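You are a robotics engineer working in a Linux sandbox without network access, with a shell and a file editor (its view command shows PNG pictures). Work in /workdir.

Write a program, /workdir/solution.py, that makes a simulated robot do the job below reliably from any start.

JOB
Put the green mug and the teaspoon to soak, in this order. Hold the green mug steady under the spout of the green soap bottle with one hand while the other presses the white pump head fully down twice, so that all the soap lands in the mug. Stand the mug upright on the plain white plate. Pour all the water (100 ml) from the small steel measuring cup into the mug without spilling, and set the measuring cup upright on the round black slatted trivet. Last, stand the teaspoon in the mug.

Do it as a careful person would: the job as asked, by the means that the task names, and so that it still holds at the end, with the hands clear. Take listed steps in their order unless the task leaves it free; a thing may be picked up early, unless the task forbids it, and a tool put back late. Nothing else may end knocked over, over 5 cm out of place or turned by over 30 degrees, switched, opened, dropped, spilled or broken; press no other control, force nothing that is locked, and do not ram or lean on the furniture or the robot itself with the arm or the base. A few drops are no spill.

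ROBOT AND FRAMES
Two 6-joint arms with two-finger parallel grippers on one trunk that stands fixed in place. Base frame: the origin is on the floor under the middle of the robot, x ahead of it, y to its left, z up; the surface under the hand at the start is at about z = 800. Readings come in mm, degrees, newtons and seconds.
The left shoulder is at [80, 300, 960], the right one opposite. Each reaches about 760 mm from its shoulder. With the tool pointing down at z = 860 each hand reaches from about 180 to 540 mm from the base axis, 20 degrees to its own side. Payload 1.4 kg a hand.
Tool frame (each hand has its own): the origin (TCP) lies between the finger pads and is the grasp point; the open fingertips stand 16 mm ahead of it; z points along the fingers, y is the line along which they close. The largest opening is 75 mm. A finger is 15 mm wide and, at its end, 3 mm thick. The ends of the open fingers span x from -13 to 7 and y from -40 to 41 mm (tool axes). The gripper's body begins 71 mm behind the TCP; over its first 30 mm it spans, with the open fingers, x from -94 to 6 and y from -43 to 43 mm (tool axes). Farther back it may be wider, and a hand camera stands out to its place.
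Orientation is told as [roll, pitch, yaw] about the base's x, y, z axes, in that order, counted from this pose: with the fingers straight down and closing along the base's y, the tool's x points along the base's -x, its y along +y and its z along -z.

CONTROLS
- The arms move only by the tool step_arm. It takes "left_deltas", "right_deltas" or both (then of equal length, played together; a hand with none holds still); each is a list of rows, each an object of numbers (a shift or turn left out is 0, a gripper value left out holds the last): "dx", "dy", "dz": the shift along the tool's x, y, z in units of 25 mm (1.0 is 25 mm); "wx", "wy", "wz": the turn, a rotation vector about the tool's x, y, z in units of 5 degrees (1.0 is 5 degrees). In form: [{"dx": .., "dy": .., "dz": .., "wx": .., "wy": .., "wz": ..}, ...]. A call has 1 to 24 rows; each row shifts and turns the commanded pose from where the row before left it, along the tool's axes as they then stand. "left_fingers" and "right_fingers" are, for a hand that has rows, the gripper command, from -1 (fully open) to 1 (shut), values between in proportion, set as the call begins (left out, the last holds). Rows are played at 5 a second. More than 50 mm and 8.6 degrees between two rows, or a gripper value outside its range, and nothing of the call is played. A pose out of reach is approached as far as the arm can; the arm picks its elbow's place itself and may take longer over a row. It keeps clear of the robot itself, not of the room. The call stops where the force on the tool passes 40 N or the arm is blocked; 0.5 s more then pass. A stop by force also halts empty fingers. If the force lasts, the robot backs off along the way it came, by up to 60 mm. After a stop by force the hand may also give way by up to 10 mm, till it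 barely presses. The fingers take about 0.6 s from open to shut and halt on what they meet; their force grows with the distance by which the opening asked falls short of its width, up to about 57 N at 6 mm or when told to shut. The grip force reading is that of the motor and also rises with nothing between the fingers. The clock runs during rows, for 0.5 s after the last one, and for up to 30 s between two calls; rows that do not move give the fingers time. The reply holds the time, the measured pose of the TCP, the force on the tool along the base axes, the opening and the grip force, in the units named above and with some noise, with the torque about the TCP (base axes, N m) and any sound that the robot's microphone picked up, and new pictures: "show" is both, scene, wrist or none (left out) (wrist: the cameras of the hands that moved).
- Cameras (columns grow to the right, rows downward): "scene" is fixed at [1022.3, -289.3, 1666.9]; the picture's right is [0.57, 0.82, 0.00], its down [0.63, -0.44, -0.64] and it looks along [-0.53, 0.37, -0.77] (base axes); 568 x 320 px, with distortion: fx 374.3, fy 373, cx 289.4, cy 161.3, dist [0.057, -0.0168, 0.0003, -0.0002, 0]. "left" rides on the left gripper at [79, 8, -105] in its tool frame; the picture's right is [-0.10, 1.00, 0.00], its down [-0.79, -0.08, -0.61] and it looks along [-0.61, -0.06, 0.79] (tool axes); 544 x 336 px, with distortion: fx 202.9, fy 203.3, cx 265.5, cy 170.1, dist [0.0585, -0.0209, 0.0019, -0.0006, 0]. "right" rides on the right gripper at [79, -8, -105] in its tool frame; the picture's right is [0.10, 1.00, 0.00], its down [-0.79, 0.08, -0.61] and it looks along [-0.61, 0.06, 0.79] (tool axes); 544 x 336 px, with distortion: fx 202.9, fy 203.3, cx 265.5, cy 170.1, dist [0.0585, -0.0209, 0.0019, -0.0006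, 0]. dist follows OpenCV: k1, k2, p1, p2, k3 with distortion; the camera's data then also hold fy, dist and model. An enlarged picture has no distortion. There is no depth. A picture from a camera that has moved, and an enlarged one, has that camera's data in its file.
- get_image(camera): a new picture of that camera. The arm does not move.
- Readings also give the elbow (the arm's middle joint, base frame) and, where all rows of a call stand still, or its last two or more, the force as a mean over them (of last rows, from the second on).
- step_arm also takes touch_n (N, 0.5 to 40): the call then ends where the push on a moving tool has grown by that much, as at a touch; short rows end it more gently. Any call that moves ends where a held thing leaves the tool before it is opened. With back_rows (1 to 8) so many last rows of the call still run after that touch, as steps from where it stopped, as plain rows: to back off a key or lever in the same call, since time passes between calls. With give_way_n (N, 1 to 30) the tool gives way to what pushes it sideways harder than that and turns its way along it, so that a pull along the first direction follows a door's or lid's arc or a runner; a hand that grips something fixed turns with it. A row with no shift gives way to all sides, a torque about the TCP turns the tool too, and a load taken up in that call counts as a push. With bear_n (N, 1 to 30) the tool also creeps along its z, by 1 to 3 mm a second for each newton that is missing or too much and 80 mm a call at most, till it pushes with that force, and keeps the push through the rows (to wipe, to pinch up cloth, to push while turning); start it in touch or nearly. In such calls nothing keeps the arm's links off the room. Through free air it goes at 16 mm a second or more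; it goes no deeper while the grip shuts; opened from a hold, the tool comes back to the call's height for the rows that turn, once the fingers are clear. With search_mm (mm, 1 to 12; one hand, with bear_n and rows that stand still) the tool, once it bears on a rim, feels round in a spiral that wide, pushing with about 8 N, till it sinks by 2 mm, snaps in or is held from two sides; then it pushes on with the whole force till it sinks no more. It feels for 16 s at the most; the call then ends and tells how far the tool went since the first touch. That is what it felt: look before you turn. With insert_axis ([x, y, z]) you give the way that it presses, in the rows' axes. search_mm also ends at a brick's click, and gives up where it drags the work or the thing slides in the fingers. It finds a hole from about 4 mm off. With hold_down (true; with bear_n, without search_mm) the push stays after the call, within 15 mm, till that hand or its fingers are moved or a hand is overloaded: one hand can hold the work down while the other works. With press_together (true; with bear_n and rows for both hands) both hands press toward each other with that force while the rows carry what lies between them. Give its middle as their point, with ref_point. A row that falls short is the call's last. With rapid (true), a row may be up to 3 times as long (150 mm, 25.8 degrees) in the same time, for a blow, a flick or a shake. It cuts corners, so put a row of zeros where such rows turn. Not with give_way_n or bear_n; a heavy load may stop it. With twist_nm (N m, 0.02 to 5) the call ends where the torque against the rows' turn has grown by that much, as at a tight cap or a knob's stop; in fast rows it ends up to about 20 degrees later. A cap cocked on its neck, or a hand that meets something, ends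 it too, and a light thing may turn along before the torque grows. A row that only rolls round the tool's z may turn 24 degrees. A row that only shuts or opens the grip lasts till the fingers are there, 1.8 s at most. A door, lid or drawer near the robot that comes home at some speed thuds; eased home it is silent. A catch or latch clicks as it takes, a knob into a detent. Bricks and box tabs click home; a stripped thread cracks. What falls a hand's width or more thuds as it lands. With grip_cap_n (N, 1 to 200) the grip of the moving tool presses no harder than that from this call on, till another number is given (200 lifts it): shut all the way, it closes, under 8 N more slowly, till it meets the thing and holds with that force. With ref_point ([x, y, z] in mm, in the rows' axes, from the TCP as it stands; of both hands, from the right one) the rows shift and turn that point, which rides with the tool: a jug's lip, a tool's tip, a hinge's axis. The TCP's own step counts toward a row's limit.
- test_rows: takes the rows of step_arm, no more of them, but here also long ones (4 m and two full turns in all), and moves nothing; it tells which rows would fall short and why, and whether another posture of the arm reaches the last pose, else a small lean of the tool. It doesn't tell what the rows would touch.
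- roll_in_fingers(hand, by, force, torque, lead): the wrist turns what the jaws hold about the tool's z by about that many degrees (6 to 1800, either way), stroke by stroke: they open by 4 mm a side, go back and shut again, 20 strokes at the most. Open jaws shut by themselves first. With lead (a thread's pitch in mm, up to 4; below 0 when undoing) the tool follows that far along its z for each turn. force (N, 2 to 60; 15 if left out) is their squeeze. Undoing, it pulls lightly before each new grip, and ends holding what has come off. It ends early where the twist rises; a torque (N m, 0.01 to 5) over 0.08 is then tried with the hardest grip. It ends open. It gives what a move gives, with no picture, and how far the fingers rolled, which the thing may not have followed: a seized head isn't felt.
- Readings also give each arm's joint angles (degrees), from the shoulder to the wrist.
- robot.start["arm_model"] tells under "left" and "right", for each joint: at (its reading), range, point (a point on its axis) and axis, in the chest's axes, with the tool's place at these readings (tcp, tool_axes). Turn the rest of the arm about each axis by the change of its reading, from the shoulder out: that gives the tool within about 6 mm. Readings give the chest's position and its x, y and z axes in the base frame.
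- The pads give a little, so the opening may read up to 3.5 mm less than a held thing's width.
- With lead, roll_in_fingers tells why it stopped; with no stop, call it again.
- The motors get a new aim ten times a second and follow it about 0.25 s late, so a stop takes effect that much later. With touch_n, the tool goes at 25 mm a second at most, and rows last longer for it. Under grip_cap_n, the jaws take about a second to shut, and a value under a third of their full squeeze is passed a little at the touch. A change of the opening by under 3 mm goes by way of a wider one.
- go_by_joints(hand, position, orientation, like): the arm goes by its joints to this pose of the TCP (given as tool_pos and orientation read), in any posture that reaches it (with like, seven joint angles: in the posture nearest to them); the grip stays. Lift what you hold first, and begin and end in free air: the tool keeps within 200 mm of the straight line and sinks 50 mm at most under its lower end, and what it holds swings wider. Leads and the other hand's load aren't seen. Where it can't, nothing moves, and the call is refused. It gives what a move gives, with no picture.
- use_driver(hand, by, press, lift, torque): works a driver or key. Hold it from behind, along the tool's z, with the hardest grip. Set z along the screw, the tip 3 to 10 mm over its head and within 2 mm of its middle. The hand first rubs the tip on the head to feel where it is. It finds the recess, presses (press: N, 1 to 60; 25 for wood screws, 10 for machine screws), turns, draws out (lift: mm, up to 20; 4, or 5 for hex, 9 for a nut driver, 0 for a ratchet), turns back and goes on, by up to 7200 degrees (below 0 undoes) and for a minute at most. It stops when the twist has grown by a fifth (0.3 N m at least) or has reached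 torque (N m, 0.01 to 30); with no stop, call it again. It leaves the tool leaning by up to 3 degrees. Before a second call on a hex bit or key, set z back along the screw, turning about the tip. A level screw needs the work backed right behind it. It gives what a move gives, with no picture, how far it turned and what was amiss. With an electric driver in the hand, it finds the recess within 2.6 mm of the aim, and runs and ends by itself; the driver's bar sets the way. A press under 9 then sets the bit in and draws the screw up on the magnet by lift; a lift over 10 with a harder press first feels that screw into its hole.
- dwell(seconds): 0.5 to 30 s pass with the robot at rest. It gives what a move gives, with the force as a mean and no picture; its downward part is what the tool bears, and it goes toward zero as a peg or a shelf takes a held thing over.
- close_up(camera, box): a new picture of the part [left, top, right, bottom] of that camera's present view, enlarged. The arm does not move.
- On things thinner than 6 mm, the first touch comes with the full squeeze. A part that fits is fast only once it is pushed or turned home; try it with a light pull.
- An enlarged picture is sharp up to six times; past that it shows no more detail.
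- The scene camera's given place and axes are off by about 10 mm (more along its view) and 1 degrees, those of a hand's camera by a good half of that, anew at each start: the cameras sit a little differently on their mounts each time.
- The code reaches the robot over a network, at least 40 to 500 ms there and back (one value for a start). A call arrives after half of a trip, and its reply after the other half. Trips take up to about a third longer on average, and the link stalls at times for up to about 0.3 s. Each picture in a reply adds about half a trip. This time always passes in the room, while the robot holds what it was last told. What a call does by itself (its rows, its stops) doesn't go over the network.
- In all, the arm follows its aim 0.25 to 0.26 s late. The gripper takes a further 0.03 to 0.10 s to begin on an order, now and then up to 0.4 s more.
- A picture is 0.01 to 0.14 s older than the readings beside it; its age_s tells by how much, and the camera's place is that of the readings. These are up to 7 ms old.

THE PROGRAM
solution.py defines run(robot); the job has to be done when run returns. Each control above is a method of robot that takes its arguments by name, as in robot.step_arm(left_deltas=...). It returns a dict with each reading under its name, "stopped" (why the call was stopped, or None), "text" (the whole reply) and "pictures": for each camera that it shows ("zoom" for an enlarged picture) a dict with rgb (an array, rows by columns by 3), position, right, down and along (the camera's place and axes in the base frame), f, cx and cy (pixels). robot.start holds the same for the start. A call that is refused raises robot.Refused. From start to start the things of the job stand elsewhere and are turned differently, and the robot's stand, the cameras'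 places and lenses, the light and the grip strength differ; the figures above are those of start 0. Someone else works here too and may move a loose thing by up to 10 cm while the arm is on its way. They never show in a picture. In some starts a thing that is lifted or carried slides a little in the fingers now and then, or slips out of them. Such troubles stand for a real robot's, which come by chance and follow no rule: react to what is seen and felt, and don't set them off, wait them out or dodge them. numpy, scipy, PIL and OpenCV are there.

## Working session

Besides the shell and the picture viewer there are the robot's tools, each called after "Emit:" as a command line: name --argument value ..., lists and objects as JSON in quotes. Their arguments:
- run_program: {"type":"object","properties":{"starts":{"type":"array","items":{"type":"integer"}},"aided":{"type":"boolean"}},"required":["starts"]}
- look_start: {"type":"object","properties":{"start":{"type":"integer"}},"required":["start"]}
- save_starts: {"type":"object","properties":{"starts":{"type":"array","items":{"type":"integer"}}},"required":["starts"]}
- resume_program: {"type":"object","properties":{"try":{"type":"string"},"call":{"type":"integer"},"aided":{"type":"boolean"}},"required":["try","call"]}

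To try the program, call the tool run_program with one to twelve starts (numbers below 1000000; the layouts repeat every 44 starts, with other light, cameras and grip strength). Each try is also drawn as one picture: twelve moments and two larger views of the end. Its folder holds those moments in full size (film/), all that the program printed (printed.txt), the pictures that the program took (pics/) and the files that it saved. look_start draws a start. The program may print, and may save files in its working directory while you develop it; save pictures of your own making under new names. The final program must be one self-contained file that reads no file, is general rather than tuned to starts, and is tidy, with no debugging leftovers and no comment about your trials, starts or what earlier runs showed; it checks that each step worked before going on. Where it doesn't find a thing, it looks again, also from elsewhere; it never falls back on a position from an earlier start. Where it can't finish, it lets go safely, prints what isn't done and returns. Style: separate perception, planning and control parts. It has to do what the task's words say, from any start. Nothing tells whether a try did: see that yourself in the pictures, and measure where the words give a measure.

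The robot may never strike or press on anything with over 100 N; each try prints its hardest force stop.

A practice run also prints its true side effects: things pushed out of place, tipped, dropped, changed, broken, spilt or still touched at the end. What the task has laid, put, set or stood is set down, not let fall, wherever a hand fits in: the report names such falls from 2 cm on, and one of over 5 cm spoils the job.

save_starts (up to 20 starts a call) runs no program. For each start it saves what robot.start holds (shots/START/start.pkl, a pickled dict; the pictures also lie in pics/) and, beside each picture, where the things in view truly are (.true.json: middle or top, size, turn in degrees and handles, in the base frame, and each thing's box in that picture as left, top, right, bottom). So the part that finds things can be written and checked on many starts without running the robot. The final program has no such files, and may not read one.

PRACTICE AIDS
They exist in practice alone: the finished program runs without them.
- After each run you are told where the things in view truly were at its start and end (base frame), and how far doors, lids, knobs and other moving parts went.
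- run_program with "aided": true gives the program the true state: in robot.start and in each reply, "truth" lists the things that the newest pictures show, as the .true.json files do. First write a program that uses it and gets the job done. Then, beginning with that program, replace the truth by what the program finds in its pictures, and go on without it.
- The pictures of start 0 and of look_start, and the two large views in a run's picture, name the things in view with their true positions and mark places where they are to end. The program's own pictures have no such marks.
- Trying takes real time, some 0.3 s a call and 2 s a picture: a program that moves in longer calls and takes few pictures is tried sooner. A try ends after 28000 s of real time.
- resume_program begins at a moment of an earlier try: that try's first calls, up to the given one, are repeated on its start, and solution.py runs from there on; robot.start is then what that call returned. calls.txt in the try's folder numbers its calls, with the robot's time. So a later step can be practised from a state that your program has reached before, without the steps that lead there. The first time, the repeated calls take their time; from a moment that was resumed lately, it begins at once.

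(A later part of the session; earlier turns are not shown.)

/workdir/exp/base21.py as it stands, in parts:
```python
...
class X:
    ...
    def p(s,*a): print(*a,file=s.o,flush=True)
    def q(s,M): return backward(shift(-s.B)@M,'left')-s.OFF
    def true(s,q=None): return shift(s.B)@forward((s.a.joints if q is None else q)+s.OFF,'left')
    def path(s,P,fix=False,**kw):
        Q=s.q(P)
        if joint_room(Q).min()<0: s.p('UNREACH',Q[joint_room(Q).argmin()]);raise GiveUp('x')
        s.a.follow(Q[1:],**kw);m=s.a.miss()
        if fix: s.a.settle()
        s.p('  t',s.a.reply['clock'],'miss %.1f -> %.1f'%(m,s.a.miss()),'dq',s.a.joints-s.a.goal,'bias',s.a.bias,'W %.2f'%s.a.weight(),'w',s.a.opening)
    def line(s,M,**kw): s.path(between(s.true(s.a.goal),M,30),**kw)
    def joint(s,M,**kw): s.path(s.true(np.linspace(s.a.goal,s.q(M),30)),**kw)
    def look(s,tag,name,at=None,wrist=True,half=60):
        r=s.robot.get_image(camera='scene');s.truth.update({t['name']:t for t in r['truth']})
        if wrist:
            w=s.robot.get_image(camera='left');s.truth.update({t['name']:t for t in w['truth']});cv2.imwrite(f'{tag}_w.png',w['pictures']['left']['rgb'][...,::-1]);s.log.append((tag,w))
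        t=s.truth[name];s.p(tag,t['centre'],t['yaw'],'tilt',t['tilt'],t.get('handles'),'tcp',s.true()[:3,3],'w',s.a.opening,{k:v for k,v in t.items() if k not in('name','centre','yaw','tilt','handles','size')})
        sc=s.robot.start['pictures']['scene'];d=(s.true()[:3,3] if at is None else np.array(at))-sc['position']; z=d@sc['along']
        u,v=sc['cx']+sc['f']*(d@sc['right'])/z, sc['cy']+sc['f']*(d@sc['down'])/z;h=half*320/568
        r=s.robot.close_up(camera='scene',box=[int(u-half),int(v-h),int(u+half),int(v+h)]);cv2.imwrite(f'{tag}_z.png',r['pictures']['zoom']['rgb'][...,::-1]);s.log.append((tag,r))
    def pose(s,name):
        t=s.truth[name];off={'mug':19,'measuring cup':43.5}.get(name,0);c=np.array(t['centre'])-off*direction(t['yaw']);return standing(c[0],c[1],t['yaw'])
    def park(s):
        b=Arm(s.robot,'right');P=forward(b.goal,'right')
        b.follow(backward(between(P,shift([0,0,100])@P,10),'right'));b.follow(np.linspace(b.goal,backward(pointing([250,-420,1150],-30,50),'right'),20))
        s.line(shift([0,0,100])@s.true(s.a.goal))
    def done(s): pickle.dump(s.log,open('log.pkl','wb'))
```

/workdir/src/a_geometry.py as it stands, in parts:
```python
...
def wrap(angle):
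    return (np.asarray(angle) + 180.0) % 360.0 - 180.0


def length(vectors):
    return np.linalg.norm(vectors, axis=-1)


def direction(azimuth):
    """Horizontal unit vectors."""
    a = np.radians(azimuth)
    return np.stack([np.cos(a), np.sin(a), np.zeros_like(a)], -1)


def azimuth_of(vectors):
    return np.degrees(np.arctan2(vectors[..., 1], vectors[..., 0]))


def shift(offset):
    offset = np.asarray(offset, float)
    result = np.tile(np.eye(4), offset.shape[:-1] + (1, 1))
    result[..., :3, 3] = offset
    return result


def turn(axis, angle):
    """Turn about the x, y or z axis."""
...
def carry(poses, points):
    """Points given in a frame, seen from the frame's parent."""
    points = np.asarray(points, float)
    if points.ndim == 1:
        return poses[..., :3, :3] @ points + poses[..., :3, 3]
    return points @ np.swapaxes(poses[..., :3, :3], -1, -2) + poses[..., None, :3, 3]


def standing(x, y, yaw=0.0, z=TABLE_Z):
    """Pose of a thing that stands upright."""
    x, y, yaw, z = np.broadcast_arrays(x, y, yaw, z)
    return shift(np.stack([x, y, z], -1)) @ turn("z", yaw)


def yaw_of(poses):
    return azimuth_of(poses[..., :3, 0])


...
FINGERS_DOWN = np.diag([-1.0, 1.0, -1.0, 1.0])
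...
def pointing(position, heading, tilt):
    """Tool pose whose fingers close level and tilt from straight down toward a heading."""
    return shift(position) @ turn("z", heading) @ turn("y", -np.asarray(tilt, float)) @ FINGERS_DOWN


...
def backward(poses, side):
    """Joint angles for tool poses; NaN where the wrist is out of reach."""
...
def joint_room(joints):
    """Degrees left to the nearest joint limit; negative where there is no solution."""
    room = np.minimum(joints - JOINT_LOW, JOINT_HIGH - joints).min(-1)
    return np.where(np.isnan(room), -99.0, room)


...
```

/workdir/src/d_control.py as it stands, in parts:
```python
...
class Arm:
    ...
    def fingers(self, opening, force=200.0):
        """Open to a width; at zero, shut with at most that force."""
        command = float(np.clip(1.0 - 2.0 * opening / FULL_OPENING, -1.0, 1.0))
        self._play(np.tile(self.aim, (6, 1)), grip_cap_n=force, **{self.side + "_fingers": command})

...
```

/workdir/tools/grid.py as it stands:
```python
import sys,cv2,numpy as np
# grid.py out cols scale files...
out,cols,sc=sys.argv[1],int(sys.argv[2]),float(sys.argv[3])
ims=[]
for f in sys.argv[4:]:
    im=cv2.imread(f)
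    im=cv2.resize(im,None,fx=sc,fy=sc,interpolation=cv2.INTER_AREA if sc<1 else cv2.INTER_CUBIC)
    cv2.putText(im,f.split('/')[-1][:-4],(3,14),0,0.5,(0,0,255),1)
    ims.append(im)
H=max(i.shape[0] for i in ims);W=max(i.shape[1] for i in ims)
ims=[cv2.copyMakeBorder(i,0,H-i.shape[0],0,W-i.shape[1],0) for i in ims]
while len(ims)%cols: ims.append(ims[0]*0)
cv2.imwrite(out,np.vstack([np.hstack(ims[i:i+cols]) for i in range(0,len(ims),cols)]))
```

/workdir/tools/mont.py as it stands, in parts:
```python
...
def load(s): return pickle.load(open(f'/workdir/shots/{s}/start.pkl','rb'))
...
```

Emit:
resume_program --try "018_start21" --call 18 --aided true

```text
start 21: the program ran to its end; ended at 79 s after 18 calls; force stops 0; side effects: measuring cup is still touched; picture: runs/020_start21/film.png
truly, at the start (base frame, mm): mug middle [420.0, 62.0, 847.0], turned 97.0 degrees; soap pump middle [569.0, -50.0, 965.0], slid to -0.0 (shut 0.0, open 13.0); side plate middle [417.0, -276.0, 810.0], turned -165.0 degrees; measuring cup middle [426.0, 239.0, 826.0], turned 103.0 degrees; trivet middle [751.0, 61.0, 809.0], turned 178.0 degrees; teaspoon middle [629.0, 291.0, 807.0], turned 102.0 degrees; kitchen roll middle [370.0, -500.0, 915.0], turned 90.0 degrees; soap bottle middle [580.0, -50.0, 866.0], turned 0.0 degrees; plastic cup middle [773.0, -274.0, 841.0], turned 65.0 degrees; measuring jug middle [780.0, 300.0, 872.0], turned 50.0 degrees; small tray middle [767.0, -224.0, 810.0], turned 90.0 degrees; frying pan middle [736.0, -466.0, 840.0], turned 109.0 degrees
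truly, at the end (base frame, mm): mug middle [420.0, 62.0, 847.0], turned 97.0 degrees; soap pump middle [569.0, -50.0, 965.0], slid to -0.0 (shut 0.0, open 13.0); side plate middle [417.0, -276.0, 810.0], turned -165.0 degrees; measuring cup middle [380.0, 2.0, 924.0], turned -170.0 degrees; trivet middle [751.0, 61.0, 809.0], turned 178.0 degrees; teaspoon middle [629.0, 291.0, 807.0], turned 102.0 degrees; soap bottle middle [580.0, -50.0, 866.0], turned 0.0 degrees; kitchen roll middle [370.0, -500.0, 915.0], turned 90.0 degrees
truly, parts that move: soap pump slides from 0 (shut) to 13 (open) mm: -0 at the start, -0 to -0 on the way, -0 at the end
```

```bash
cd /workdir && cut -c1-200 runs/020_start21/res.txt; cd runs/020_start21;  python ../../tools/grid.py ../../view/a.png 3 0.9 ../../view/p1.png ../../view/p2.png p42_z.png p50_z.png p65_z.png empty_z.png
```

```text
  t 45.7 miss 1.6 -> 1.6 dq [ 0.1 -0.1  0.5 -0.3 -0.  -0. ] bias [0. 0. 0. 0. 0. 0.] W 1.62 w 18.2
  t 49.9 miss 0.6 -> 0.6 dq [-0.   0.  -0.2  0.4  0.1  0.2] bias [0. 0. 0. 0. 0. 0.] W 2.01 w 18.2
p42 [379.0, 1.0, 959.0] -175.0 tilt 42 [[335.0, 12.0, 989.0]] tcp [337.8  10.8 989. ] w 18.2 {'foot_top_z': [896.0, 1023.0]}
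  t 53.8 miss 0.8 -> 0.8 dq [-0.   0.4 -0.5  0.5  0.  -0.2] bias [0. 0. 0. 0. 0. 0.] W 1.84 w 18.0
p50 [381.0, 6.0, 962.0] -177.0 tilt 50 [[337.0, 22.0, 991.0]] tcp [340.8  19.7 990.9] w 18.0 {'foot_top_z': [896.0, 1029.0]}
  t 58.6 miss 1.5 -> 1.5 dq [ 0.1 -0.  -0.3  0.3 -0.3 -0. ] bias [0. 0. 0. 0. 0. 0.] W 1.30 w 17.8
p65 [382.0, 15.0, 968.0] 178.0 tilt 65 [[340.0, 38.0, 993.0]] tcp [343.   35.7 993. ] w 17.8 {'foot_top_z': [898.0, 1038.0]}
  t 68.6 miss 0.3 -> 0.3 dq [-0.1 -0.2 -0.1  0.7  0.2 -0. ] bias [0. 0. 0. 0. 0. 0.] W 1.37 w 17.8
p88 [385.0, 22.0, 963.0] 170.0 tilt 88 [[344.0, 53.0, 981.0]] tcp [345.3  50.4 979.7] w 17.8 {'foot_top_z': [896.0, 1029.0]}
  t 78.2 miss 0.8 -> 0.8 dq [-0.1 -0.1  0.1  0.1  0.3 -0.2] bias [0. 0. 0. 0. 0. 0.] W 0.68 w 17.8
empty [380.0, 2.0, 924.0] -170.0 tilt 0 [[332.0, -7.0, 948.0]] tcp [334.3  -9.3 950.6] w 17.8 {'foot_top_z': [897.0, 950.0]}
```

View /workdir/view/a.png

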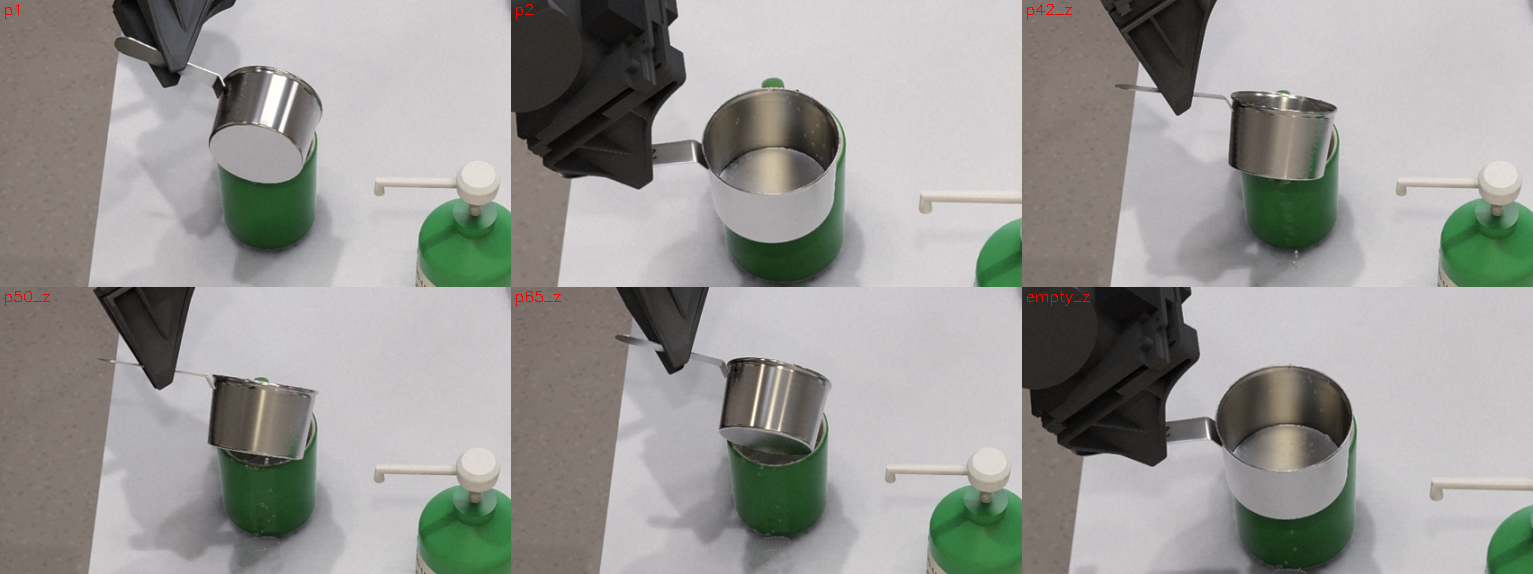

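```bash
cd /workdir
cat > solution.py <<'E'
import sys; sys.path[:0]=['/workdir/exp']
from base21 import *
S='teaspoon'
def run(robot):
    x=X(robot);a=x.a;x.park()
    def trial(tag,side,tilt,w,along=-45):
        O=x.pose(S);h=yaw_of(O)+180
        R=turn('z',h)@turn('x',side)@turn('y',-tilt)@FINGERS_DOWN
        tips=lambda w:np.array([[xx,yy*(w/2+3),16] for xx in(-7,6) for yy in(-1,1)])
        def at(w,dz): return shift(carry(O,[along,0,0])-carry(R,[0,0,14])*[1,1,0]+[0,0,dz-carry(R,tips(w))[:,2].min()])@R
        x.joint(at(w,80),fix=True);a.fingers(w);x.line(at(w,10),speed=.4,fix=True);x.line(at(w,-4),speed=.2);x.look(tag+'0',S,half=47)
        a.fingers(16);x.line(at(8,-6),speed=.2);a.fingers(0);x.p('closed',a.opening);x.look(tag+'1',S,half=47,wrist=False)
        a.bias[:]=0;x.line(at(8,60),speed=.3,fix=True);x.look(tag+'2',S,half=47)
        x.line(at(8,0),speed=.3);a.fingers(20);x.line(at(8,80),speed=.5);x.look(tag+'5',S,wrist=False)
    trial('a',20,0,26);trial('b',35,0,22);trial('c',45,0,20);trial('d',25,35,22)
    x.done()
E
```

```text
(no output)
```

Emit:
run_program --starts '[21]' --aided true

```text
start 21: the program crashed; ended at 8 s after 3 calls; force stops 0; side effects: none; picture: runs/021_start21/film.png
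truly, at the start (base frame, mm): mug middle [420.0, 62.0, 847.0], turned 97.0 degrees; soap pump middle [569.0, -50.0, 965.0], slid to -0.0 (shut 0.0, open 13.0); side plate middle [417.0, -276.0, 810.0], turned -165.0 degrees; measuring cup middle [426.0, 239.0, 826.0], turned 103.0 degrees; trivet middle [751.0, 61.0, 809.0], turned 178.0 degrees; teaspoon middle [629.0, 291.0, 807.0], turned 102.0 degrees; kitchen roll middle [370.0, -500.0, 915.0], turned 90.0 degrees; soap bottle middle [580.0, -50.0, 866.0], turned 0.0 degrees; plastic cup middle [773.0, -274.0, 841.0], turned 65.0 degrees; measuring jug middle [780.0, 300.0, 872.0], turned 50.0 degrees; small tray middle [767.0, -224.0, 810.0], turned 90.0 degrees; frying pan middle [736.0, -466.0, 840.0], turned 109.0 degrees
truly, at the end (base frame, mm): mug middle [420.0, 62.0, 847.0], turned 97.0 degrees; soap pump middle [569.0, -50.0, 965.0], slid to -0.0 (shut 0.0, open 13.0); side plate middle [417.0, -276.0, 810.0], turned -165.0 degrees; measuring cup middle [426.0, 239.0, 826.0], turned 103.0 degrees; trivet middle [751.0, 61.0, 809.0], turned 178.0 degrees; teaspoon middle [629.0, 291.0, 807.0], turned 102.0 degrees; kitchen roll middle [370.0, -500.0, 915.0], turned 90.0 degrees; measuring jug middle [780.0, 300.0, 872.0], turned 50.0 degrees; soap bottle middle [580.0, -50.0, 866.0], turned 0.0 degrees
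truly, parts that move: soap pump slides from 0 (shut) to 13 (open) mm: -0 at the start, -0 to -0 on the way, -0 at the end
Traceback (most recent call last):
  File "solution.py", line 15, in run
    trial('a',20,0,26);trial('b',35,0,22);trial('c',45,0,20);trial('d',25,35,22)
    ~~~~~^^^^^^^^^^^^^
  File "solution.py", line 11, in trial
    x.joint(at(w,80),fix=True);a.fingers(w);x.line(at(w,10),speed=.4,fix=True);x.line(at(w,-4),speed=.2);x.look(tag+'0',S,half=47)
    ~~~~~~~^^^^^^^^^^^^^^^^^^^
  File "/workdir/exp/base21.py", line 19, in joint
    def joint(s,M,**kw): s.path(s.true(np.linspace(s.a.goal,s.q(M),30)),**kw)
                         ~~~~~~^^^^^^^^^^^^^^^^^^^^^^^^^^^^^^^^^^^^^^^^^^^^^^
  File "/workdir/exp/base21.py", line 14, in path
    if joint_room(Q).min()<0: s.p('UNREACH',Q[joint_room(Q).argmin()]);raise GiveUp('x')
                                                                       ^^^^^^^^^^^^^^^^^
a_geometry.GiveUp: x
```

```bash
cd /workdir && python - <<'E'
import sys;sys.path[:0]=['src']
from a_geometry import *
r=np.arange(150,820,5.)
print('z  '+' '.join('%9d'%t for t in range(-20,101,10)))
for z in (815,850,900,950,1000,1050,1100,1150,1200):
    row=[]
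    for t in range(-20,101,10):
        ok=joint_room(backward(pointing(np.c_[60+r,r*0+300,r*0+z],0,t),'left'))>0
        row.append('%4d-%4d'%(r[ok].min(),r[ok].max()) if ok.any() else '    -    ')
    print(z,' '.join(row))
for side in(-45,-35,-25,25,35,45):
  for tilt in (0,35):
    print(side,tilt,[joint_room(backward(shift([638,247,z])@turn('z',-78)@turn('x',side)@turn('y',-tilt)@FINGERS_DOWN,'left')).round() for z in(815,890)],end=';')
E
```

```text
z        -20       -10         0        10        20        30        40        50        60        70        80        90       100
815  150- 385  150- 435  150- 480  150- 520  150- 565  150- 610  210- 650  260- 690  300- 720  350- 745  465- 760  560- 765  630- 760
850  150- 365  150- 420  150- 470  150- 515  150- 560  150- 600  150- 645  230- 685  290- 715  325- 745  420- 760  535- 770  615- 765
900  150- 325  150- 390  150- 450  150- 500  150- 540  150- 585  150- 630  150- 675  185- 710  300- 740  340- 760  475- 775  585- 775
950  150- 250  150- 335  150- 410  150- 470  150- 520  150- 565  150- 615  150- 660  160- 700  205- 730  310- 755  350- 775  530- 780
1000     -         -      150- 345  150- 430  150- 490  150- 540  150- 590  150- 635  150- 680  175- 720  215- 745  305- 765  350- 775
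1050     -         -         -      160- 350  150- 445  150- 505  150- 555  150- 610  150- 655  150- 700  185- 730  225- 755  285- 770
1100     -         -         -         -      200- 355  150- 455  150- 515  150- 570  150- 625  150- 670  160- 710  190- 740  225- 760
1150     -         -         -         -         -      230- 355  150- 460  150- 525  150- 585  150- 640  160- 685  170- 720  185- 740
1200     -         -         -         -         -         -      240- 360  150- 460  150- 530  150- 595  160- 645  170- 690  175- 720
-45 0 [np.float64(-99.0), np.float64(-99.0)];-45 35 [np.float64(-99.0), np.float64(-99.0)];-35 0 [np.float64(-99.0), np.float64(-99.0)];-35 35 [np.float64(-99.0), np.float64(-99.0)];-25 0 [np.float64(-99.0), np.float64(-99.0)];-25 35 [np.float64(-99.0), np.float64(-99.0)];25 0 [np.float64(37.0), np.float64(23.0)];25 35 [np.float64(40.0), np.float64(40.0)];35 0 [np.float64(48.0), np.float64(48.0)];35 35 [np.float64(40.0), np.float64(40.0)];45 0 [np.float64(46.0), np.float64(46.0)];45 35 [np.float64(38.0), np.float64(38.0)];
```

```bash
cd /workdir && sed -i "s/trial('a',20,0,26)/trial('a',27,0,26)/; s/trial('d',25,35,22)/trial('d',30,35,22)/; s/trial('b',35/trial('b',38/; s/trial('c',45/trial('c',50/" solution.py
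```

```text
(no output)
```

Emit:
run_program --starts '[21]' --aided true

```text
start 21: the program crashed; ended at 8 s after 3 calls; force stops 0; side effects: none; picture: runs/022_start21/film.png
truly, at the start (base frame, mm): mug middle [420.0, 62.0, 847.0], turned 97.0 degrees; soap pump middle [569.0, -50.0, 965.0], slid to -0.0 (shut 0.0, open 13.0); side plate middle [417.0, -276.0, 810.0], turned -165.0 degrees; measuring cup middle [426.0, 239.0, 826.0], turned 103.0 degrees; trivet middle [751.0, 61.0, 809.0], turned 178.0 degrees; teaspoon middle [629.0, 291.0, 807.0], turned 102.0 degrees; kitchen roll middle [370.0, -500.0, 915.0], turned 90.0 degrees; soap bottle middle [580.0, -50.0, 866.0], turned 0.0 degrees; plastic cup middle [773.0, -274.0, 841.0], turned 65.0 degrees; measuring jug middle [780.0, 300.0, 872.0], turned 50.0 degrees; small tray middle [767.0, -224.0, 810.0], turned 90.0 degrees; frying pan middle [736.0, -466.0, 840.0], turned 109.0 degrees
truly, at the end (base frame, mm): mug middle [420.0, 62.0, 847.0], turned 97.0 degrees; soap pump middle [569.0, -50.0, 965.0], slid to -0.0 (shut 0.0, open 13.0); side plate middle [417.0, -276.0, 810.0], turned -165.0 degrees; measuring cup middle [426.0, 239.0, 826.0], turned 103.0 degrees; trivet middle [751.0, 61.0, 809.0], turned 178.0 degrees; teaspoon middle [629.0, 291.0, 807.0], turned 102.0 degrees; kitchen roll middle [370.0, -500.0, 915.0], turned 90.0 degrees; measuring jug middle [780.0, 300.0, 872.0], turned 50.0 degrees; soap bottle middle [580.0, -50.0, 866.0], turned 0.0 degrees
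truly, parts that move: soap pump slides from 0 (shut) to 13 (open) mm: -0 at the start, -0 to -0 on the way, -0 at the end
Traceback (most recent call last):
  File "solution.py", line 15, in run
    trial('a',27,0,26);trial('b',38,0,22);trial('c',50,0,20);trial('d',30,35,22)
    ~~~~~^^^^^^^^^^^^^
  File "solution.py", line 11, in trial
    x.joint(at(w,80),fix=True);a.fingers(w);x.line(at(w,10),speed=.4,fix=True);x.line(at(w,-4),speed=.2);x.look(tag+'0',S,half=47)
    ~~~~~~~^^^^^^^^^^^^^^^^^^^
  File "/workdir/exp/base21.py", line 19, in joint
    def joint(s,M,**kw): s.path(s.true(np.linspace(s.a.goal,s.q(M),30)),**kw)
                         ~~~~~~^^^^^^^^^^^^^^^^^^^^^^^^^^^^^^^^^^^^^^^^^^^^^^
  File "/workdir/exp/base21.py", line 14, in path
    if joint_room(Q).min()<0: s.p('UNREACH',Q[joint_room(Q).argmin()]);raise GiveUp('x')
                                                                       ^^^^^^^^^^^^^^^^^
a_geometry.GiveUp: x
```

```bash
cd /workdir && cat runs/022_start21/res.txt | tail -1; sed -i "s/trial('a',27,0,26)/trial('a',33,0,24)/; s/trial('d',30,35,22)/trial('d',36,35,22)/; s/trial('b',38/trial('b',42/; s/at(w,80)/at(w,55)/; s/at(8,80)/at(8,55)/; s/at(8,60)/at(8,50)/" solution.py; python - <<'E'
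import sys;sys.path[:0]=['exp']
from base21 import *
for side,tilt in((33,0),(42,0),(50,0),(36,35)):
    print([joint_room(backward(shift(-X.B)@shift([638,247,z])@turn('z',-78)@turn('x',side)@turn('y',-tilt)@FINGERS_DOWN,'left')-X.OFF).round() for z in(815,880)])
E
```

```text
UNREACH [nan nan nan nan nan nan]
[np.float64(39.0), np.float64(31.0)]
[np.float64(45.0), np.float64(45.0)]
[np.float64(43.0), np.float64(43.0)]
[np.float64(38.0), np.float64(38.0)]
```

Emit:
run_program --starts '[21]' --aided true

```text
start 21: the program ran to its end; ended at 145 s after 99 calls; force stops 0; side effects: none; picture: runs/023_start21/film.png
truly, at the start (base frame, mm): mug middle [420.0, 62.0, 847.0], turned 97.0 degrees; soap pump middle [569.0, -50.0, 965.0], slid to -0.0 (shut 0.0, open 13.0); side plate middle [417.0, -276.0, 810.0], turned -165.0 degrees; measuring cup middle [426.0, 239.0, 826.0], turned 103.0 degrees; trivet middle [751.0, 61.0, 809.0], turned 178.0 degrees; teaspoon middle [629.0, 291.0, 807.0], turned 102.0 degrees; kitchen roll middle [370.0, -500.0, 915.0], turned 90.0 degrees; soap bottle middle [580.0, -50.0, 866.0], turned 0.0 degrees; plastic cup middle [773.0, -274.0, 841.0], turned 65.0 degrees; measuring jug middle [780.0, 300.0, 872.0], turned 50.0 degrees; small tray middle [767.0, -224.0, 810.0], turned 90.0 degrees; frying pan middle [736.0, -466.0, 840.0], turned 109.0 degrees
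truly, at the end (base frame, mm): mug middle [420.0, 62.0, 847.0], turned 97.0 degrees; soap pump middle [569.0, -50.0, 965.0], slid to -0.0 (shut 0.0, open 13.0); side plate middle [417.0, -276.0, 810.0], turned -165.0 degrees; measuring cup middle [426.0, 239.0, 826.0], turned 103.0 degrees; trivet middle [751.0, 61.0, 809.0], turned 178.0 degrees; teaspoon middle [638.0, 294.0, 807.0], turned 109.0 degrees; measuring jug middle [780.0, 300.0, 872.0], turned 50.0 degrees; kitchen roll middle [370.0, -500.0, 915.0], turned 90.0 degrees; soap bottle middle [580.0, -50.0, 866.0], turned 0.0 degrees; steel mixing bowl middle [1080.0, 230.0, 862.0], turned 90.0 degrees
truly, parts that move: soap pump slides from 0 (shut) to 13 (open) mm: -0 at the start, -0 to -0 on the way, -0 at the end
```

```bash
cd /workdir && grep -v "^  t" runs/023_start21/res.txt | cut -c1-170; cd runs/023_start21; python ../../tools/grid.py ../../view/a.png 4 0.7 {a,b,c,d}{0_z,0_w,2_z,2_w}.png
```

```text
a0 [629.0, 291.0, 807.0] 102.0 tilt 0 [[633.0, 272.0, 807.0]] tcp [630.  246.2 820. ] w 23.6 {'foot_top_z': [800.0, 814.0]}
closed 0.0
a1 [634.0, 292.0, 807.0] 108.0 tilt 0 [[641.0, 274.0, 807.0]] tcp [630.1 246.2 815.3] w 0.0 {'foot_top_z': [800.0, 814.0]}
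a2 [634.0, 292.0, 807.0] 109.0 tilt 0 [[641.0, 274.0, 807.0]] tcp [630.5 243.9 867.3] w 0.0 {'foot_top_z': [800.0, 814.0]}
a5 [634.0, 292.0, 807.0] 109.0 tilt 0 [[641.0, 274.0, 807.0]] tcp [630.2 243.2 869.9] w 20.0 {'foot_top_z': [800.0, 814.0]}
b0 [636.0, 293.0, 807.0] 108.0 tilt 13 [[643.0, 274.0, 807.0]] tcp [642.  247.  823.2] w 22.0 {'foot_top_z': [797.0, 818.0]}
closed 0.0
b1 [640.0, 293.0, 807.0] 110.0 tilt 0 [[646.0, 275.0, 807.0]] tcp [642.7 248.2 819. ] w 0.0 {'foot_top_z': [800.0, 814.0]}
b2 [639.0, 293.0, 807.0] 109.0 tilt 0 [[646.0, 275.0, 807.0]] tcp [640.8 245.  866.9] w 0.0 {'foot_top_z': [800.0, 814.0]}
b5 [639.0, 293.0, 807.0] 109.0 tilt 0 [[646.0, 275.0, 807.0]] tcp [639.2 244.4 869.1] w 20.0 {'foot_top_z': [800.0, 814.0]}
c0 [640.0, 294.0, 807.0] 109.0 tilt 5 [[646.0, 275.0, 807.0]] tcp [647.2 246.7 822.9] w 20.0 {'foot_top_z': [799.0, 815.0]}
closed 0.0
c1 [641.0, 294.0, 807.0] 109.0 tilt 18 [[648.0, 276.0, 807.0]] tcp [648.6 246.6 818.8] w 0.0 {'foot_top_z': [796.0, 819.0]}
c2 [641.0, 294.0, 807.0] 109.0 tilt 18 [[647.0, 276.0, 807.0]] tcp [644.  245.8 866.1] w 0.0 {'foot_top_z': [796.0, 819.0]}
c5 [639.0, 294.0, 807.0] 109.0 tilt 0 [[645.0, 275.0, 807.0]] tcp [643.2 245.8 870.1] w 20.0 {'foot_top_z': [800.0, 814.0]}
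d0 [639.0, 294.0, 807.0] 109.0 tilt 0 [[645.0, 275.0, 807.0]] tcp [646.3 255.1 823.3] w 22.0 {'foot_top_z': [800.0, 814.0]}
closed 0.0
d1 [641.0, 294.0, 807.0] 109.0 tilt 18 [[647.0, 276.0, 807.0]] tcp [648.7 255.  820. ] w 0.0 {'foot_top_z': [796.0, 819.0]}
d2 [640.0, 294.0, 807.0] 109.0 tilt 18 [[646.0, 276.0, 807.0]] tcp [645.2 256.9 868.1] w 0.0 {'foot_top_z': [796.0, 819.0]}
d5 [638.0, 294.0, 807.0] 109.0 tilt 0 [[644.0, 275.0, 807.0]] tcp [644.  257.7 872.7] w 20.0 {'foot_top_z': [800.0, 814.0]}
```

View /workdir/view/a.png

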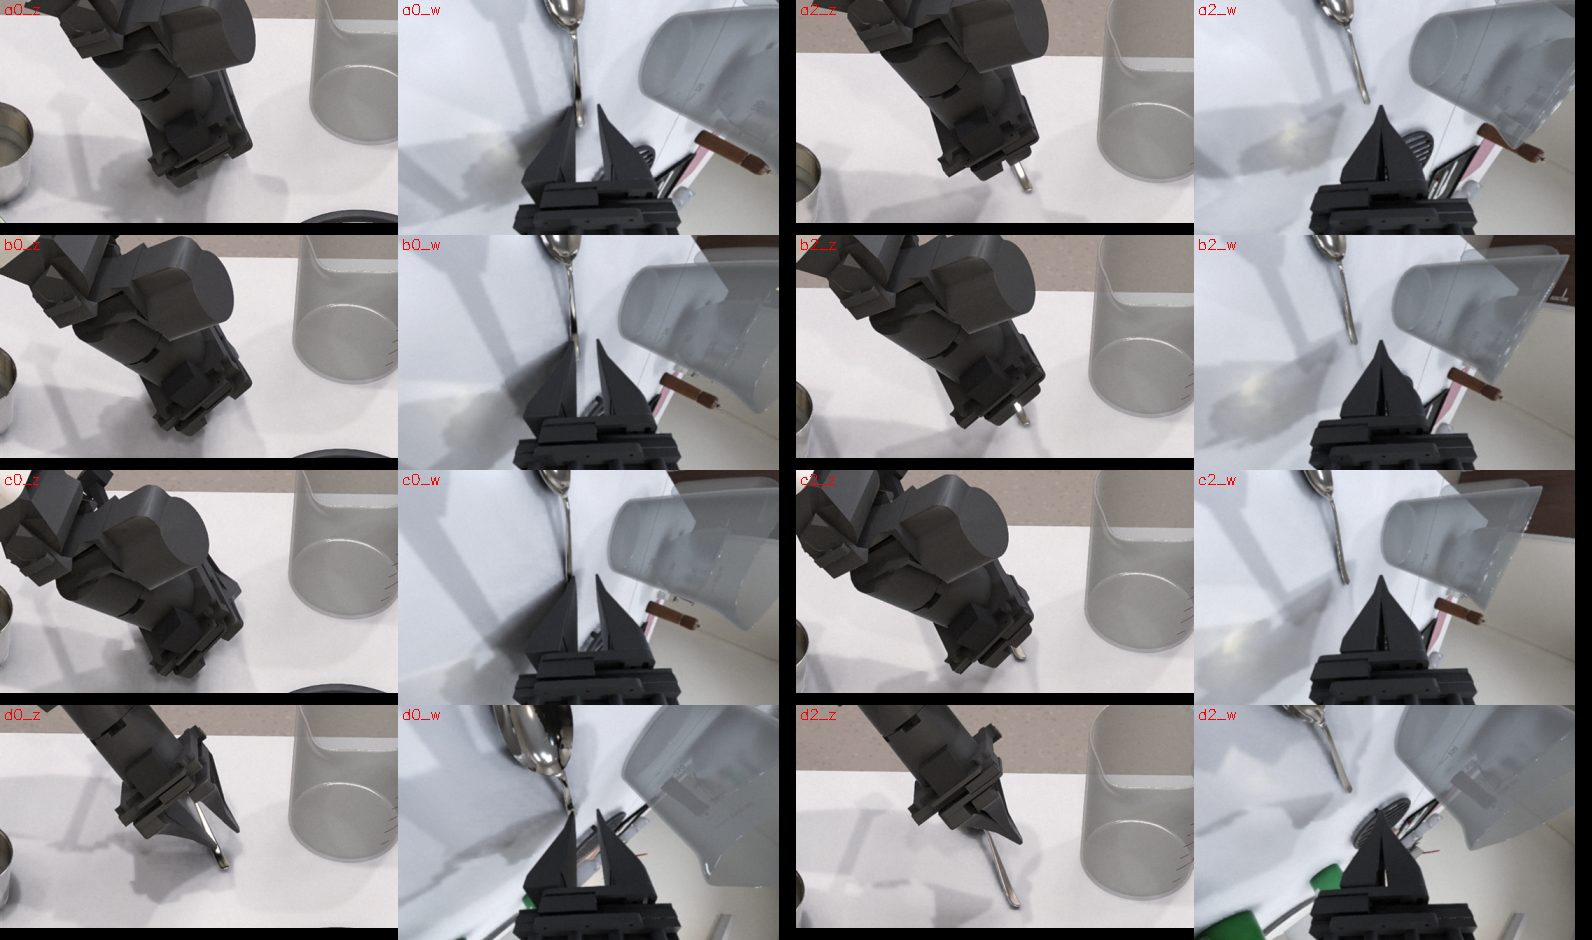

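```bash
cd /workdir && cat > exp/lay.py <<'E'
import sys;sys.path[:0]=['/workdir/src']
from a_geometry import *
import json,glob
def truth(n):
    t={}
    for m in (n%44+44,n%44,n):
        for f in glob.glob(f'/workdir/shots/{m}/pics/*.true.json'):
            for x in json.load(open(f))['things']: t[x['name']]=x
    return t
NAMES={'mug':('mug',19),'cup':('measuring cup',43.5),'spoon':('teaspoon',0),'plate':('side plate',0),'trivet':('trivet',0)}
def poses(t):
    P={}
    for k,(n,off) in NAMES.items():
        if n in t: c=np.array(t[n]['centre'])-off*direction(t[n]['yaw']);P[k]=standing(c[0],c[1],t[n]['yaw'])
    if 'soap pump' in t:
        h=np.array(t['soap pump']['handles'][0]);a=azimuth_of(np.array(t['soap pump']['centre'])-h);a=45*round(a/45)
        P['bottle']=standing(h[0],h[1],a)
        B=P['bottle']@turn('z',180)
        P['roll']=B@shift([-210,-450,0]);P['jug']=B@shift([200,350,0])
    return P
E
python - <<'E'
import sys;sys.path[:0]=['exp']
from lay import *
for n in range(44):
    P=poses(truth(n));S=P['spoon'];out=[]
    d=S[:2,3]-[60,300]
    for along in(-45,-19):
      g=np.array(np.meshgrid([0,180],np.arange(-60,61,5.),np.arange(-45,46,5.),np.arange(-30,51,5.),indexing='ij')).reshape(4,-1)
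      R=turn('z',yaw_of(S)+g[0]+g[1])@turn('y',-g[3])@turn('x',g[2])@FINGERS_DOWN
      M=shift(carry(S,[along,0,3])-carry(R,[0,0,16]))@R
      ok=np.ones(len(M),bool)
      for dx in(0,12):
        for dz in(0,40): ok&=joint_room(backward(shift([dx,0,dz])@M,'left'))>3
      slope=np.degrees(np.arcsin(abs(M[:,2,1])))
      c=np.where(ok,np.maximum(slope/20,abs(g[1])/30),99);i=c.argmin();out.append('mis %3d slope %2d tilt %3d'%(g[1,i],slope[i],g[3,i]) if ok.any() else 'NONE')
    print(n,'r %d rel %4d'%(length(d),wrap(yaw_of(S)-azimuth_of(d))),*out,sep=' | ',end='\n' if n%2 else '    ')
E
```

```text
0 | r 582 rel  -94 | mis -10 slope  6 tilt  50 | mis -10 slope  6 tilt  50    1 | r 569 rel  -42 | mis   0 slope  0 tilt  25 | mis   0 slope  0 tilt  30
2 | r 475 rel  141 | mis   0 slope  0 tilt  15 | mis   0 slope  0 tilt  10    3 | r 558 rel   57 | mis   0 slope  0 tilt  25 | mis   0 slope  0 tilt  30
4 | r 522 rel   28 | mis   0 slope  0 tilt   5 | mis   0 slope  0 tilt  15    5 | r 638 rel  -45 | mis   0 slope  0 tilt  50 | mis   0 slope  0 tilt  50
6 | r 561 rel   85 | mis -10 slope  6 tilt  50 | mis  -5 slope  6 tilt  50    7 | r 573 rel  104 | mis   5 slope  3 tilt  50 | mis   5 slope  3 tilt  50
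8 | r 542 rel  -59 | mis   0 slope  0 tilt  20 | mis   0 slope  0 tilt  25    9 | r 538 rel   58 | mis   0 slope  0 tilt  20 | mis   0 slope  0 tilt  25
10 | r 539 rel   93 | mis   5 slope  3 tilt  50 | mis   5 slope  3 tilt  50    11 | r 595 rel  -45 | mis   0 slope  0 tilt  35 | mis   0 slope  0 tilt  35
12 | r 515 rel  109 | mis   0 slope  0 tilt -30 | mis   0 slope  0 tilt -30    13 | r 472 rel  -12 | mis   0 slope  0 tilt  -5 | mis   0 slope  0 tilt   0
14 | r 448 rel  -90 | mis   0 slope  0 tilt -30 | mis   0 slope  0 tilt -30    15 | r 550 rel -103 | mis   0 slope  3 tilt  50 | mis   0 slope  3 tilt  50
16 | r 677 rel  107 | mis  15 slope 15 tilt  50 | mis  20 slope 12 tilt  50    17 | r 608 rel  103 | mis  10 slope  6 tilt  50 | mis  10 slope  6 tilt  50
18 | r 512 rel  -97 | mis   0 slope  0 tilt -30 | mis   0 slope  0 tilt -30    19 | r 488 rel   93 | mis   0 slope  0 tilt -30 | mis   0 slope  0 tilt -30
20 | r 543 rel   70 | mis   0 slope  0 tilt  35 | mis   0 slope  0 tilt  40    21 | r 569 rel  102 | mis   5 slope  3 tilt  50 | mis   5 slope  3 tilt  50
22 | r 529 rel   59 | mis   0 slope  0 tilt  15 | mis   0 slope  0 tilt  20    23 | r 602 rel   93 | mis   5 slope  9 tilt  50 | mis  10 slope  9 tilt  50
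24 | r 451 rel -132 | mis   0 slope  0 tilt   5 | mis   0 slope  0 tilt   0    25 | r 502 rel   82 | mis   0 slope  0 tilt  -5 | mis   0 slope  0 tilt  15
26 | r 536 rel  -86 | mis   5 slope  6 tilt  50 | mis   0 slope  6 tilt  50    27 | r 517 rel -144 | mis   0 slope  0 tilt  25 | mis   0 slope  0 tilt  20
28 | r 575 rel  -41 | mis   0 slope  0 tilt  25 | mis   0 slope  0 tilt  30    29 | r 620 rel  128 | mis   5 slope  3 tilt  50 | mis   0 slope  3 tilt  50
30 | r 641 rel  143 | mis   0 slope  6 tilt  50 | mis   0 slope  3 tilt  50    31 | r 519 rel  -89 | mis  -5 slope  3 tilt  50 | mis  -5 slope  3 tilt  50
32 | r 561 rel   86 | mis -10 slope  6 tilt  50 | mis  -5 slope  6 tilt  50    33 | r 579 rel   22 | mis   0 slope  0 tilt  20 | mis   0 slope  0 tilt  25
34 | r 500 rel  -79 | mis   0 slope  0 tilt   0 | mis   0 slope  0 tilt  10    35 | r 521 rel   64 | mis   0 slope  0 tilt  10 | mis   0 slope  0 tilt  15
36 | r 543 rel  162 | mis   0 slope  0 tilt  30 | mis   0 slope  0 tilt  25    37 | r 542 rel  163 | mis   0 slope  0 tilt  30 | mis   0 slope  0 tilt  25
38 | r 531 rel  -86 | mis  -5 slope  3 tilt  50 | mis   5 slope  3 tilt  45    39 | r 436 rel  104 | mis   0 slope  0 tilt -30 | mis   0 slope  0 tilt -30
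40 | r 566 rel   72 | mis   0 slope  3 tilt  50 | mis   0 slope  3 tilt  50    41 | r 532 rel -101 | mis   0 slope  3 tilt  50 | mis   0 slope  3 tilt  50
42 | r 419 rel  138 | mis   0 slope  0 tilt   0 | mis   0 slope  0 tilt  -5    43 | r 502 rel  125 | mis   0 slope  0 tilt  20 | mis   0 slope  0 tilt  15
```

```bash
cd /workdir && cat > solution.py <<'E'
import sys; sys.path[:0]=['/workdir/exp']
from base21 import *
S='teaspoon'
def run(robot):
    x=X(robot);a=x.a;x.park()
    def trial(tag,mis,side,tilt,w,along=-45):
        O=x.pose(S);h=yaw_of(O)+180
        R=turn('z',h+mis)@turn('x',side)@turn('y',-tilt)@FINGERS_DOWN
        tips=lambda w:np.array([[xx,yy*(w/2+3),16] for xx in(-7,6) for yy in(-1,1)])
        def at(w,dz): return shift(carry(O,[along,0,0])-carry(R,[0,0,12])*[1,1,0]+[0,0,dz-carry(R,tips(w))[:,2].min()])@R
        if joint_room(x.q(at(w,45)))<0: x.p(tag,'skip');return
        x.joint(at(w,45),fix=True);a.fingers(w);x.line(at(w,10),speed=.4,fix=True);x.line(at(w,-4),speed=.2);x.look(tag+'0',S,half=47)
        a.fingers(18);x.line(at(8,-4),speed=.2);a.fingers(0);x.p('closed',a.opening)
        a.bias[:]=0;x.line(at(8,45),speed=.3,fix=True);x.look(tag+'2',S,half=47)
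        home=shift(carry(O,[along,0,0])-carry(R,[0,0,12])*[1,1,0])
        x.line(at(8,0),speed=.3);a.fingers(24);x.line(at(8,45),speed=.5);x.look(tag+'5',S,wrist=False)
    trial('a',0,15,45,28);trial('b',0,25,45,26,-19);trial('c',0,24,45,26);trial('d',28,0,45,36)
    x.done()
E
```

```text
(no output)
```

Emit:
run_program --starts '[21]' --aided true

```text
start 21: the program ran to its end; ended at 158 s after 102 calls; force stops 0; side effects: none; picture: runs/024_start21/film.png
truly, at the start (base frame, mm): mug middle [420.0, 62.0, 847.0], turned 97.0 degrees; soap pump middle [569.0, -50.0, 965.0], slid to -0.0 (shut 0.0, open 13.0); side plate middle [417.0, -276.0, 810.0], turned -165.0 degrees; measuring cup middle [426.0, 239.0, 826.0], turned 103.0 degrees; trivet middle [751.0, 61.0, 809.0], turned 178.0 degrees; teaspoon middle [629.0, 291.0, 807.0], turned 102.0 degrees; kitchen roll middle [370.0, -500.0, 915.0], turned 90.0 degrees; soap bottle middle [580.0, -50.0, 866.0], turned 0.0 degrees; plastic cup middle [773.0, -274.0, 841.0], turned 65.0 degrees; measuring jug middle [780.0, 300.0, 872.0], turned 50.0 degrees; small tray middle [767.0, -224.0, 810.0], turned 90.0 degrees; frying pan middle [736.0, -466.0, 840.0], turned 109.0 degrees
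truly, at the end (base frame, mm): mug middle [420.0, 62.0, 847.0], turned 97.0 degrees; soap pump middle [569.0, -50.0, 965.0], slid to -0.0 (shut 0.0, open 13.0); side plate middle [417.0, -276.0, 810.0], turned -165.0 degrees; measuring cup middle [426.0, 239.0, 826.0], turned 103.0 degrees; trivet middle [751.0, 61.0, 809.0], turned 178.0 degrees; teaspoon middle [642.0, 301.0, 807.0], turned 150.0 degrees; measuring jug middle [780.0, 300.0, 872.0], turned 50.0 degrees; kitchen roll middle [370.0, -500.0, 915.0], turned 90.0 degrees; soap bottle middle [580.0, -50.0, 866.0], turned 0.0 degrees; steel mixing bowl middle [1080.0, 230.0, 862.0], turned 90.0 degrees
truly, parts that move: soap pump slides from 0 (shut) to 13 (open) mm: -0 at the start, -0 to -0 on the way, -0 at the end
```

```bash
cd /workdir && grep -v "^  t" runs/024_start21/res.txt | cut -c1-170; cd runs/024_start21; python ../../tools/grid.py ../../view/a.png 4 0.7 {a,b,c,d}{0_z,0_w,2_z,2_w}.png
```

```text
a0 [629.0, 291.0, 807.0] 102.0 tilt 0 [[633.0, 272.0, 807.0]] tcp [634.  257.1 816.9] w 27.7 {'foot_top_z': [800.0, 814.0]}
closed 0.0
a2 [636.0, 294.0, 807.0] 113.0 tilt 13 [[643.0, 276.0, 807.0]] tcp [630.3 255.8 859.2] w 0.0 {'foot_top_z': [797.0, 818.0]}
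a5 [636.0, 294.0, 807.0] 113.0 tilt 13 [[643.0, 276.0, 807.0]] tcp [630.1 255.6 851.1] w 23.9 {'foot_top_z': [797.0, 818.0]}
b0 [640.0, 296.0, 807.0] 114.0 tilt 18 [[648.0, 278.0, 807.0]] tcp [637.8 283.1 820.4] w 25.9 {'foot_top_z': [796.0, 819.0]}
closed 1.6
b2 [638.0, 298.0, 854.0] 126.0 tilt 67 [[649.0, 282.0, 853.0]] tcp [636.9 284.  861.3] w 1.6 {'foot_top_z': [833.0, 875.0]}
b5 [635.0, 296.0, 807.0] 131.0 tilt 13 [[648.0, 281.0, 807.0]] tcp [638.6 283.1 862.7] w 23.6 {'foot_top_z': [797.0, 818.0]}
c0 [635.0, 296.0, 807.0] 131.0 tilt 13 [[648.0, 281.0, 807.0]] tcp [656.6 266.8 818.9] w 25.6 {'foot_top_z': [797.0, 818.0]}
closed 0.0
c2 [639.0, 300.0, 807.0] 139.0 tilt 13 [[654.0, 287.0, 807.0]] tcp [655.7 265.  861. ] w 0.0 {'foot_top_z': [797.0, 818.0]}
c5 [639.0, 300.0, 807.0] 139.0 tilt 13 [[654.0, 287.0, 807.0]] tcp [656.8 266.  862.1] w 23.9 {'foot_top_z': [797.0, 818.0]}
d0 [639.0, 300.0, 807.0] 139.0 tilt 13 [[654.0, 287.0, 807.0]] tcp [664.  271.5 813.6] w 36.0 {'foot_top_z': [797.0, 818.0]}
closed 1.3
d2 [630.0, 285.0, 855.0] 158.0 tilt 86 [[647.0, 278.0, 853.0]] tcp [663.9 273.5 859.3] w 1.3 {'foot_top_z': [831.0, 880.0]}
d5 [642.0, 301.0, 807.0] 150.0 tilt 18 [[659.0, 291.0, 807.0]] tcp [666.  273.7 864. ] w 24.3 {'foot_top_z': [796.0, 819.0]}
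```

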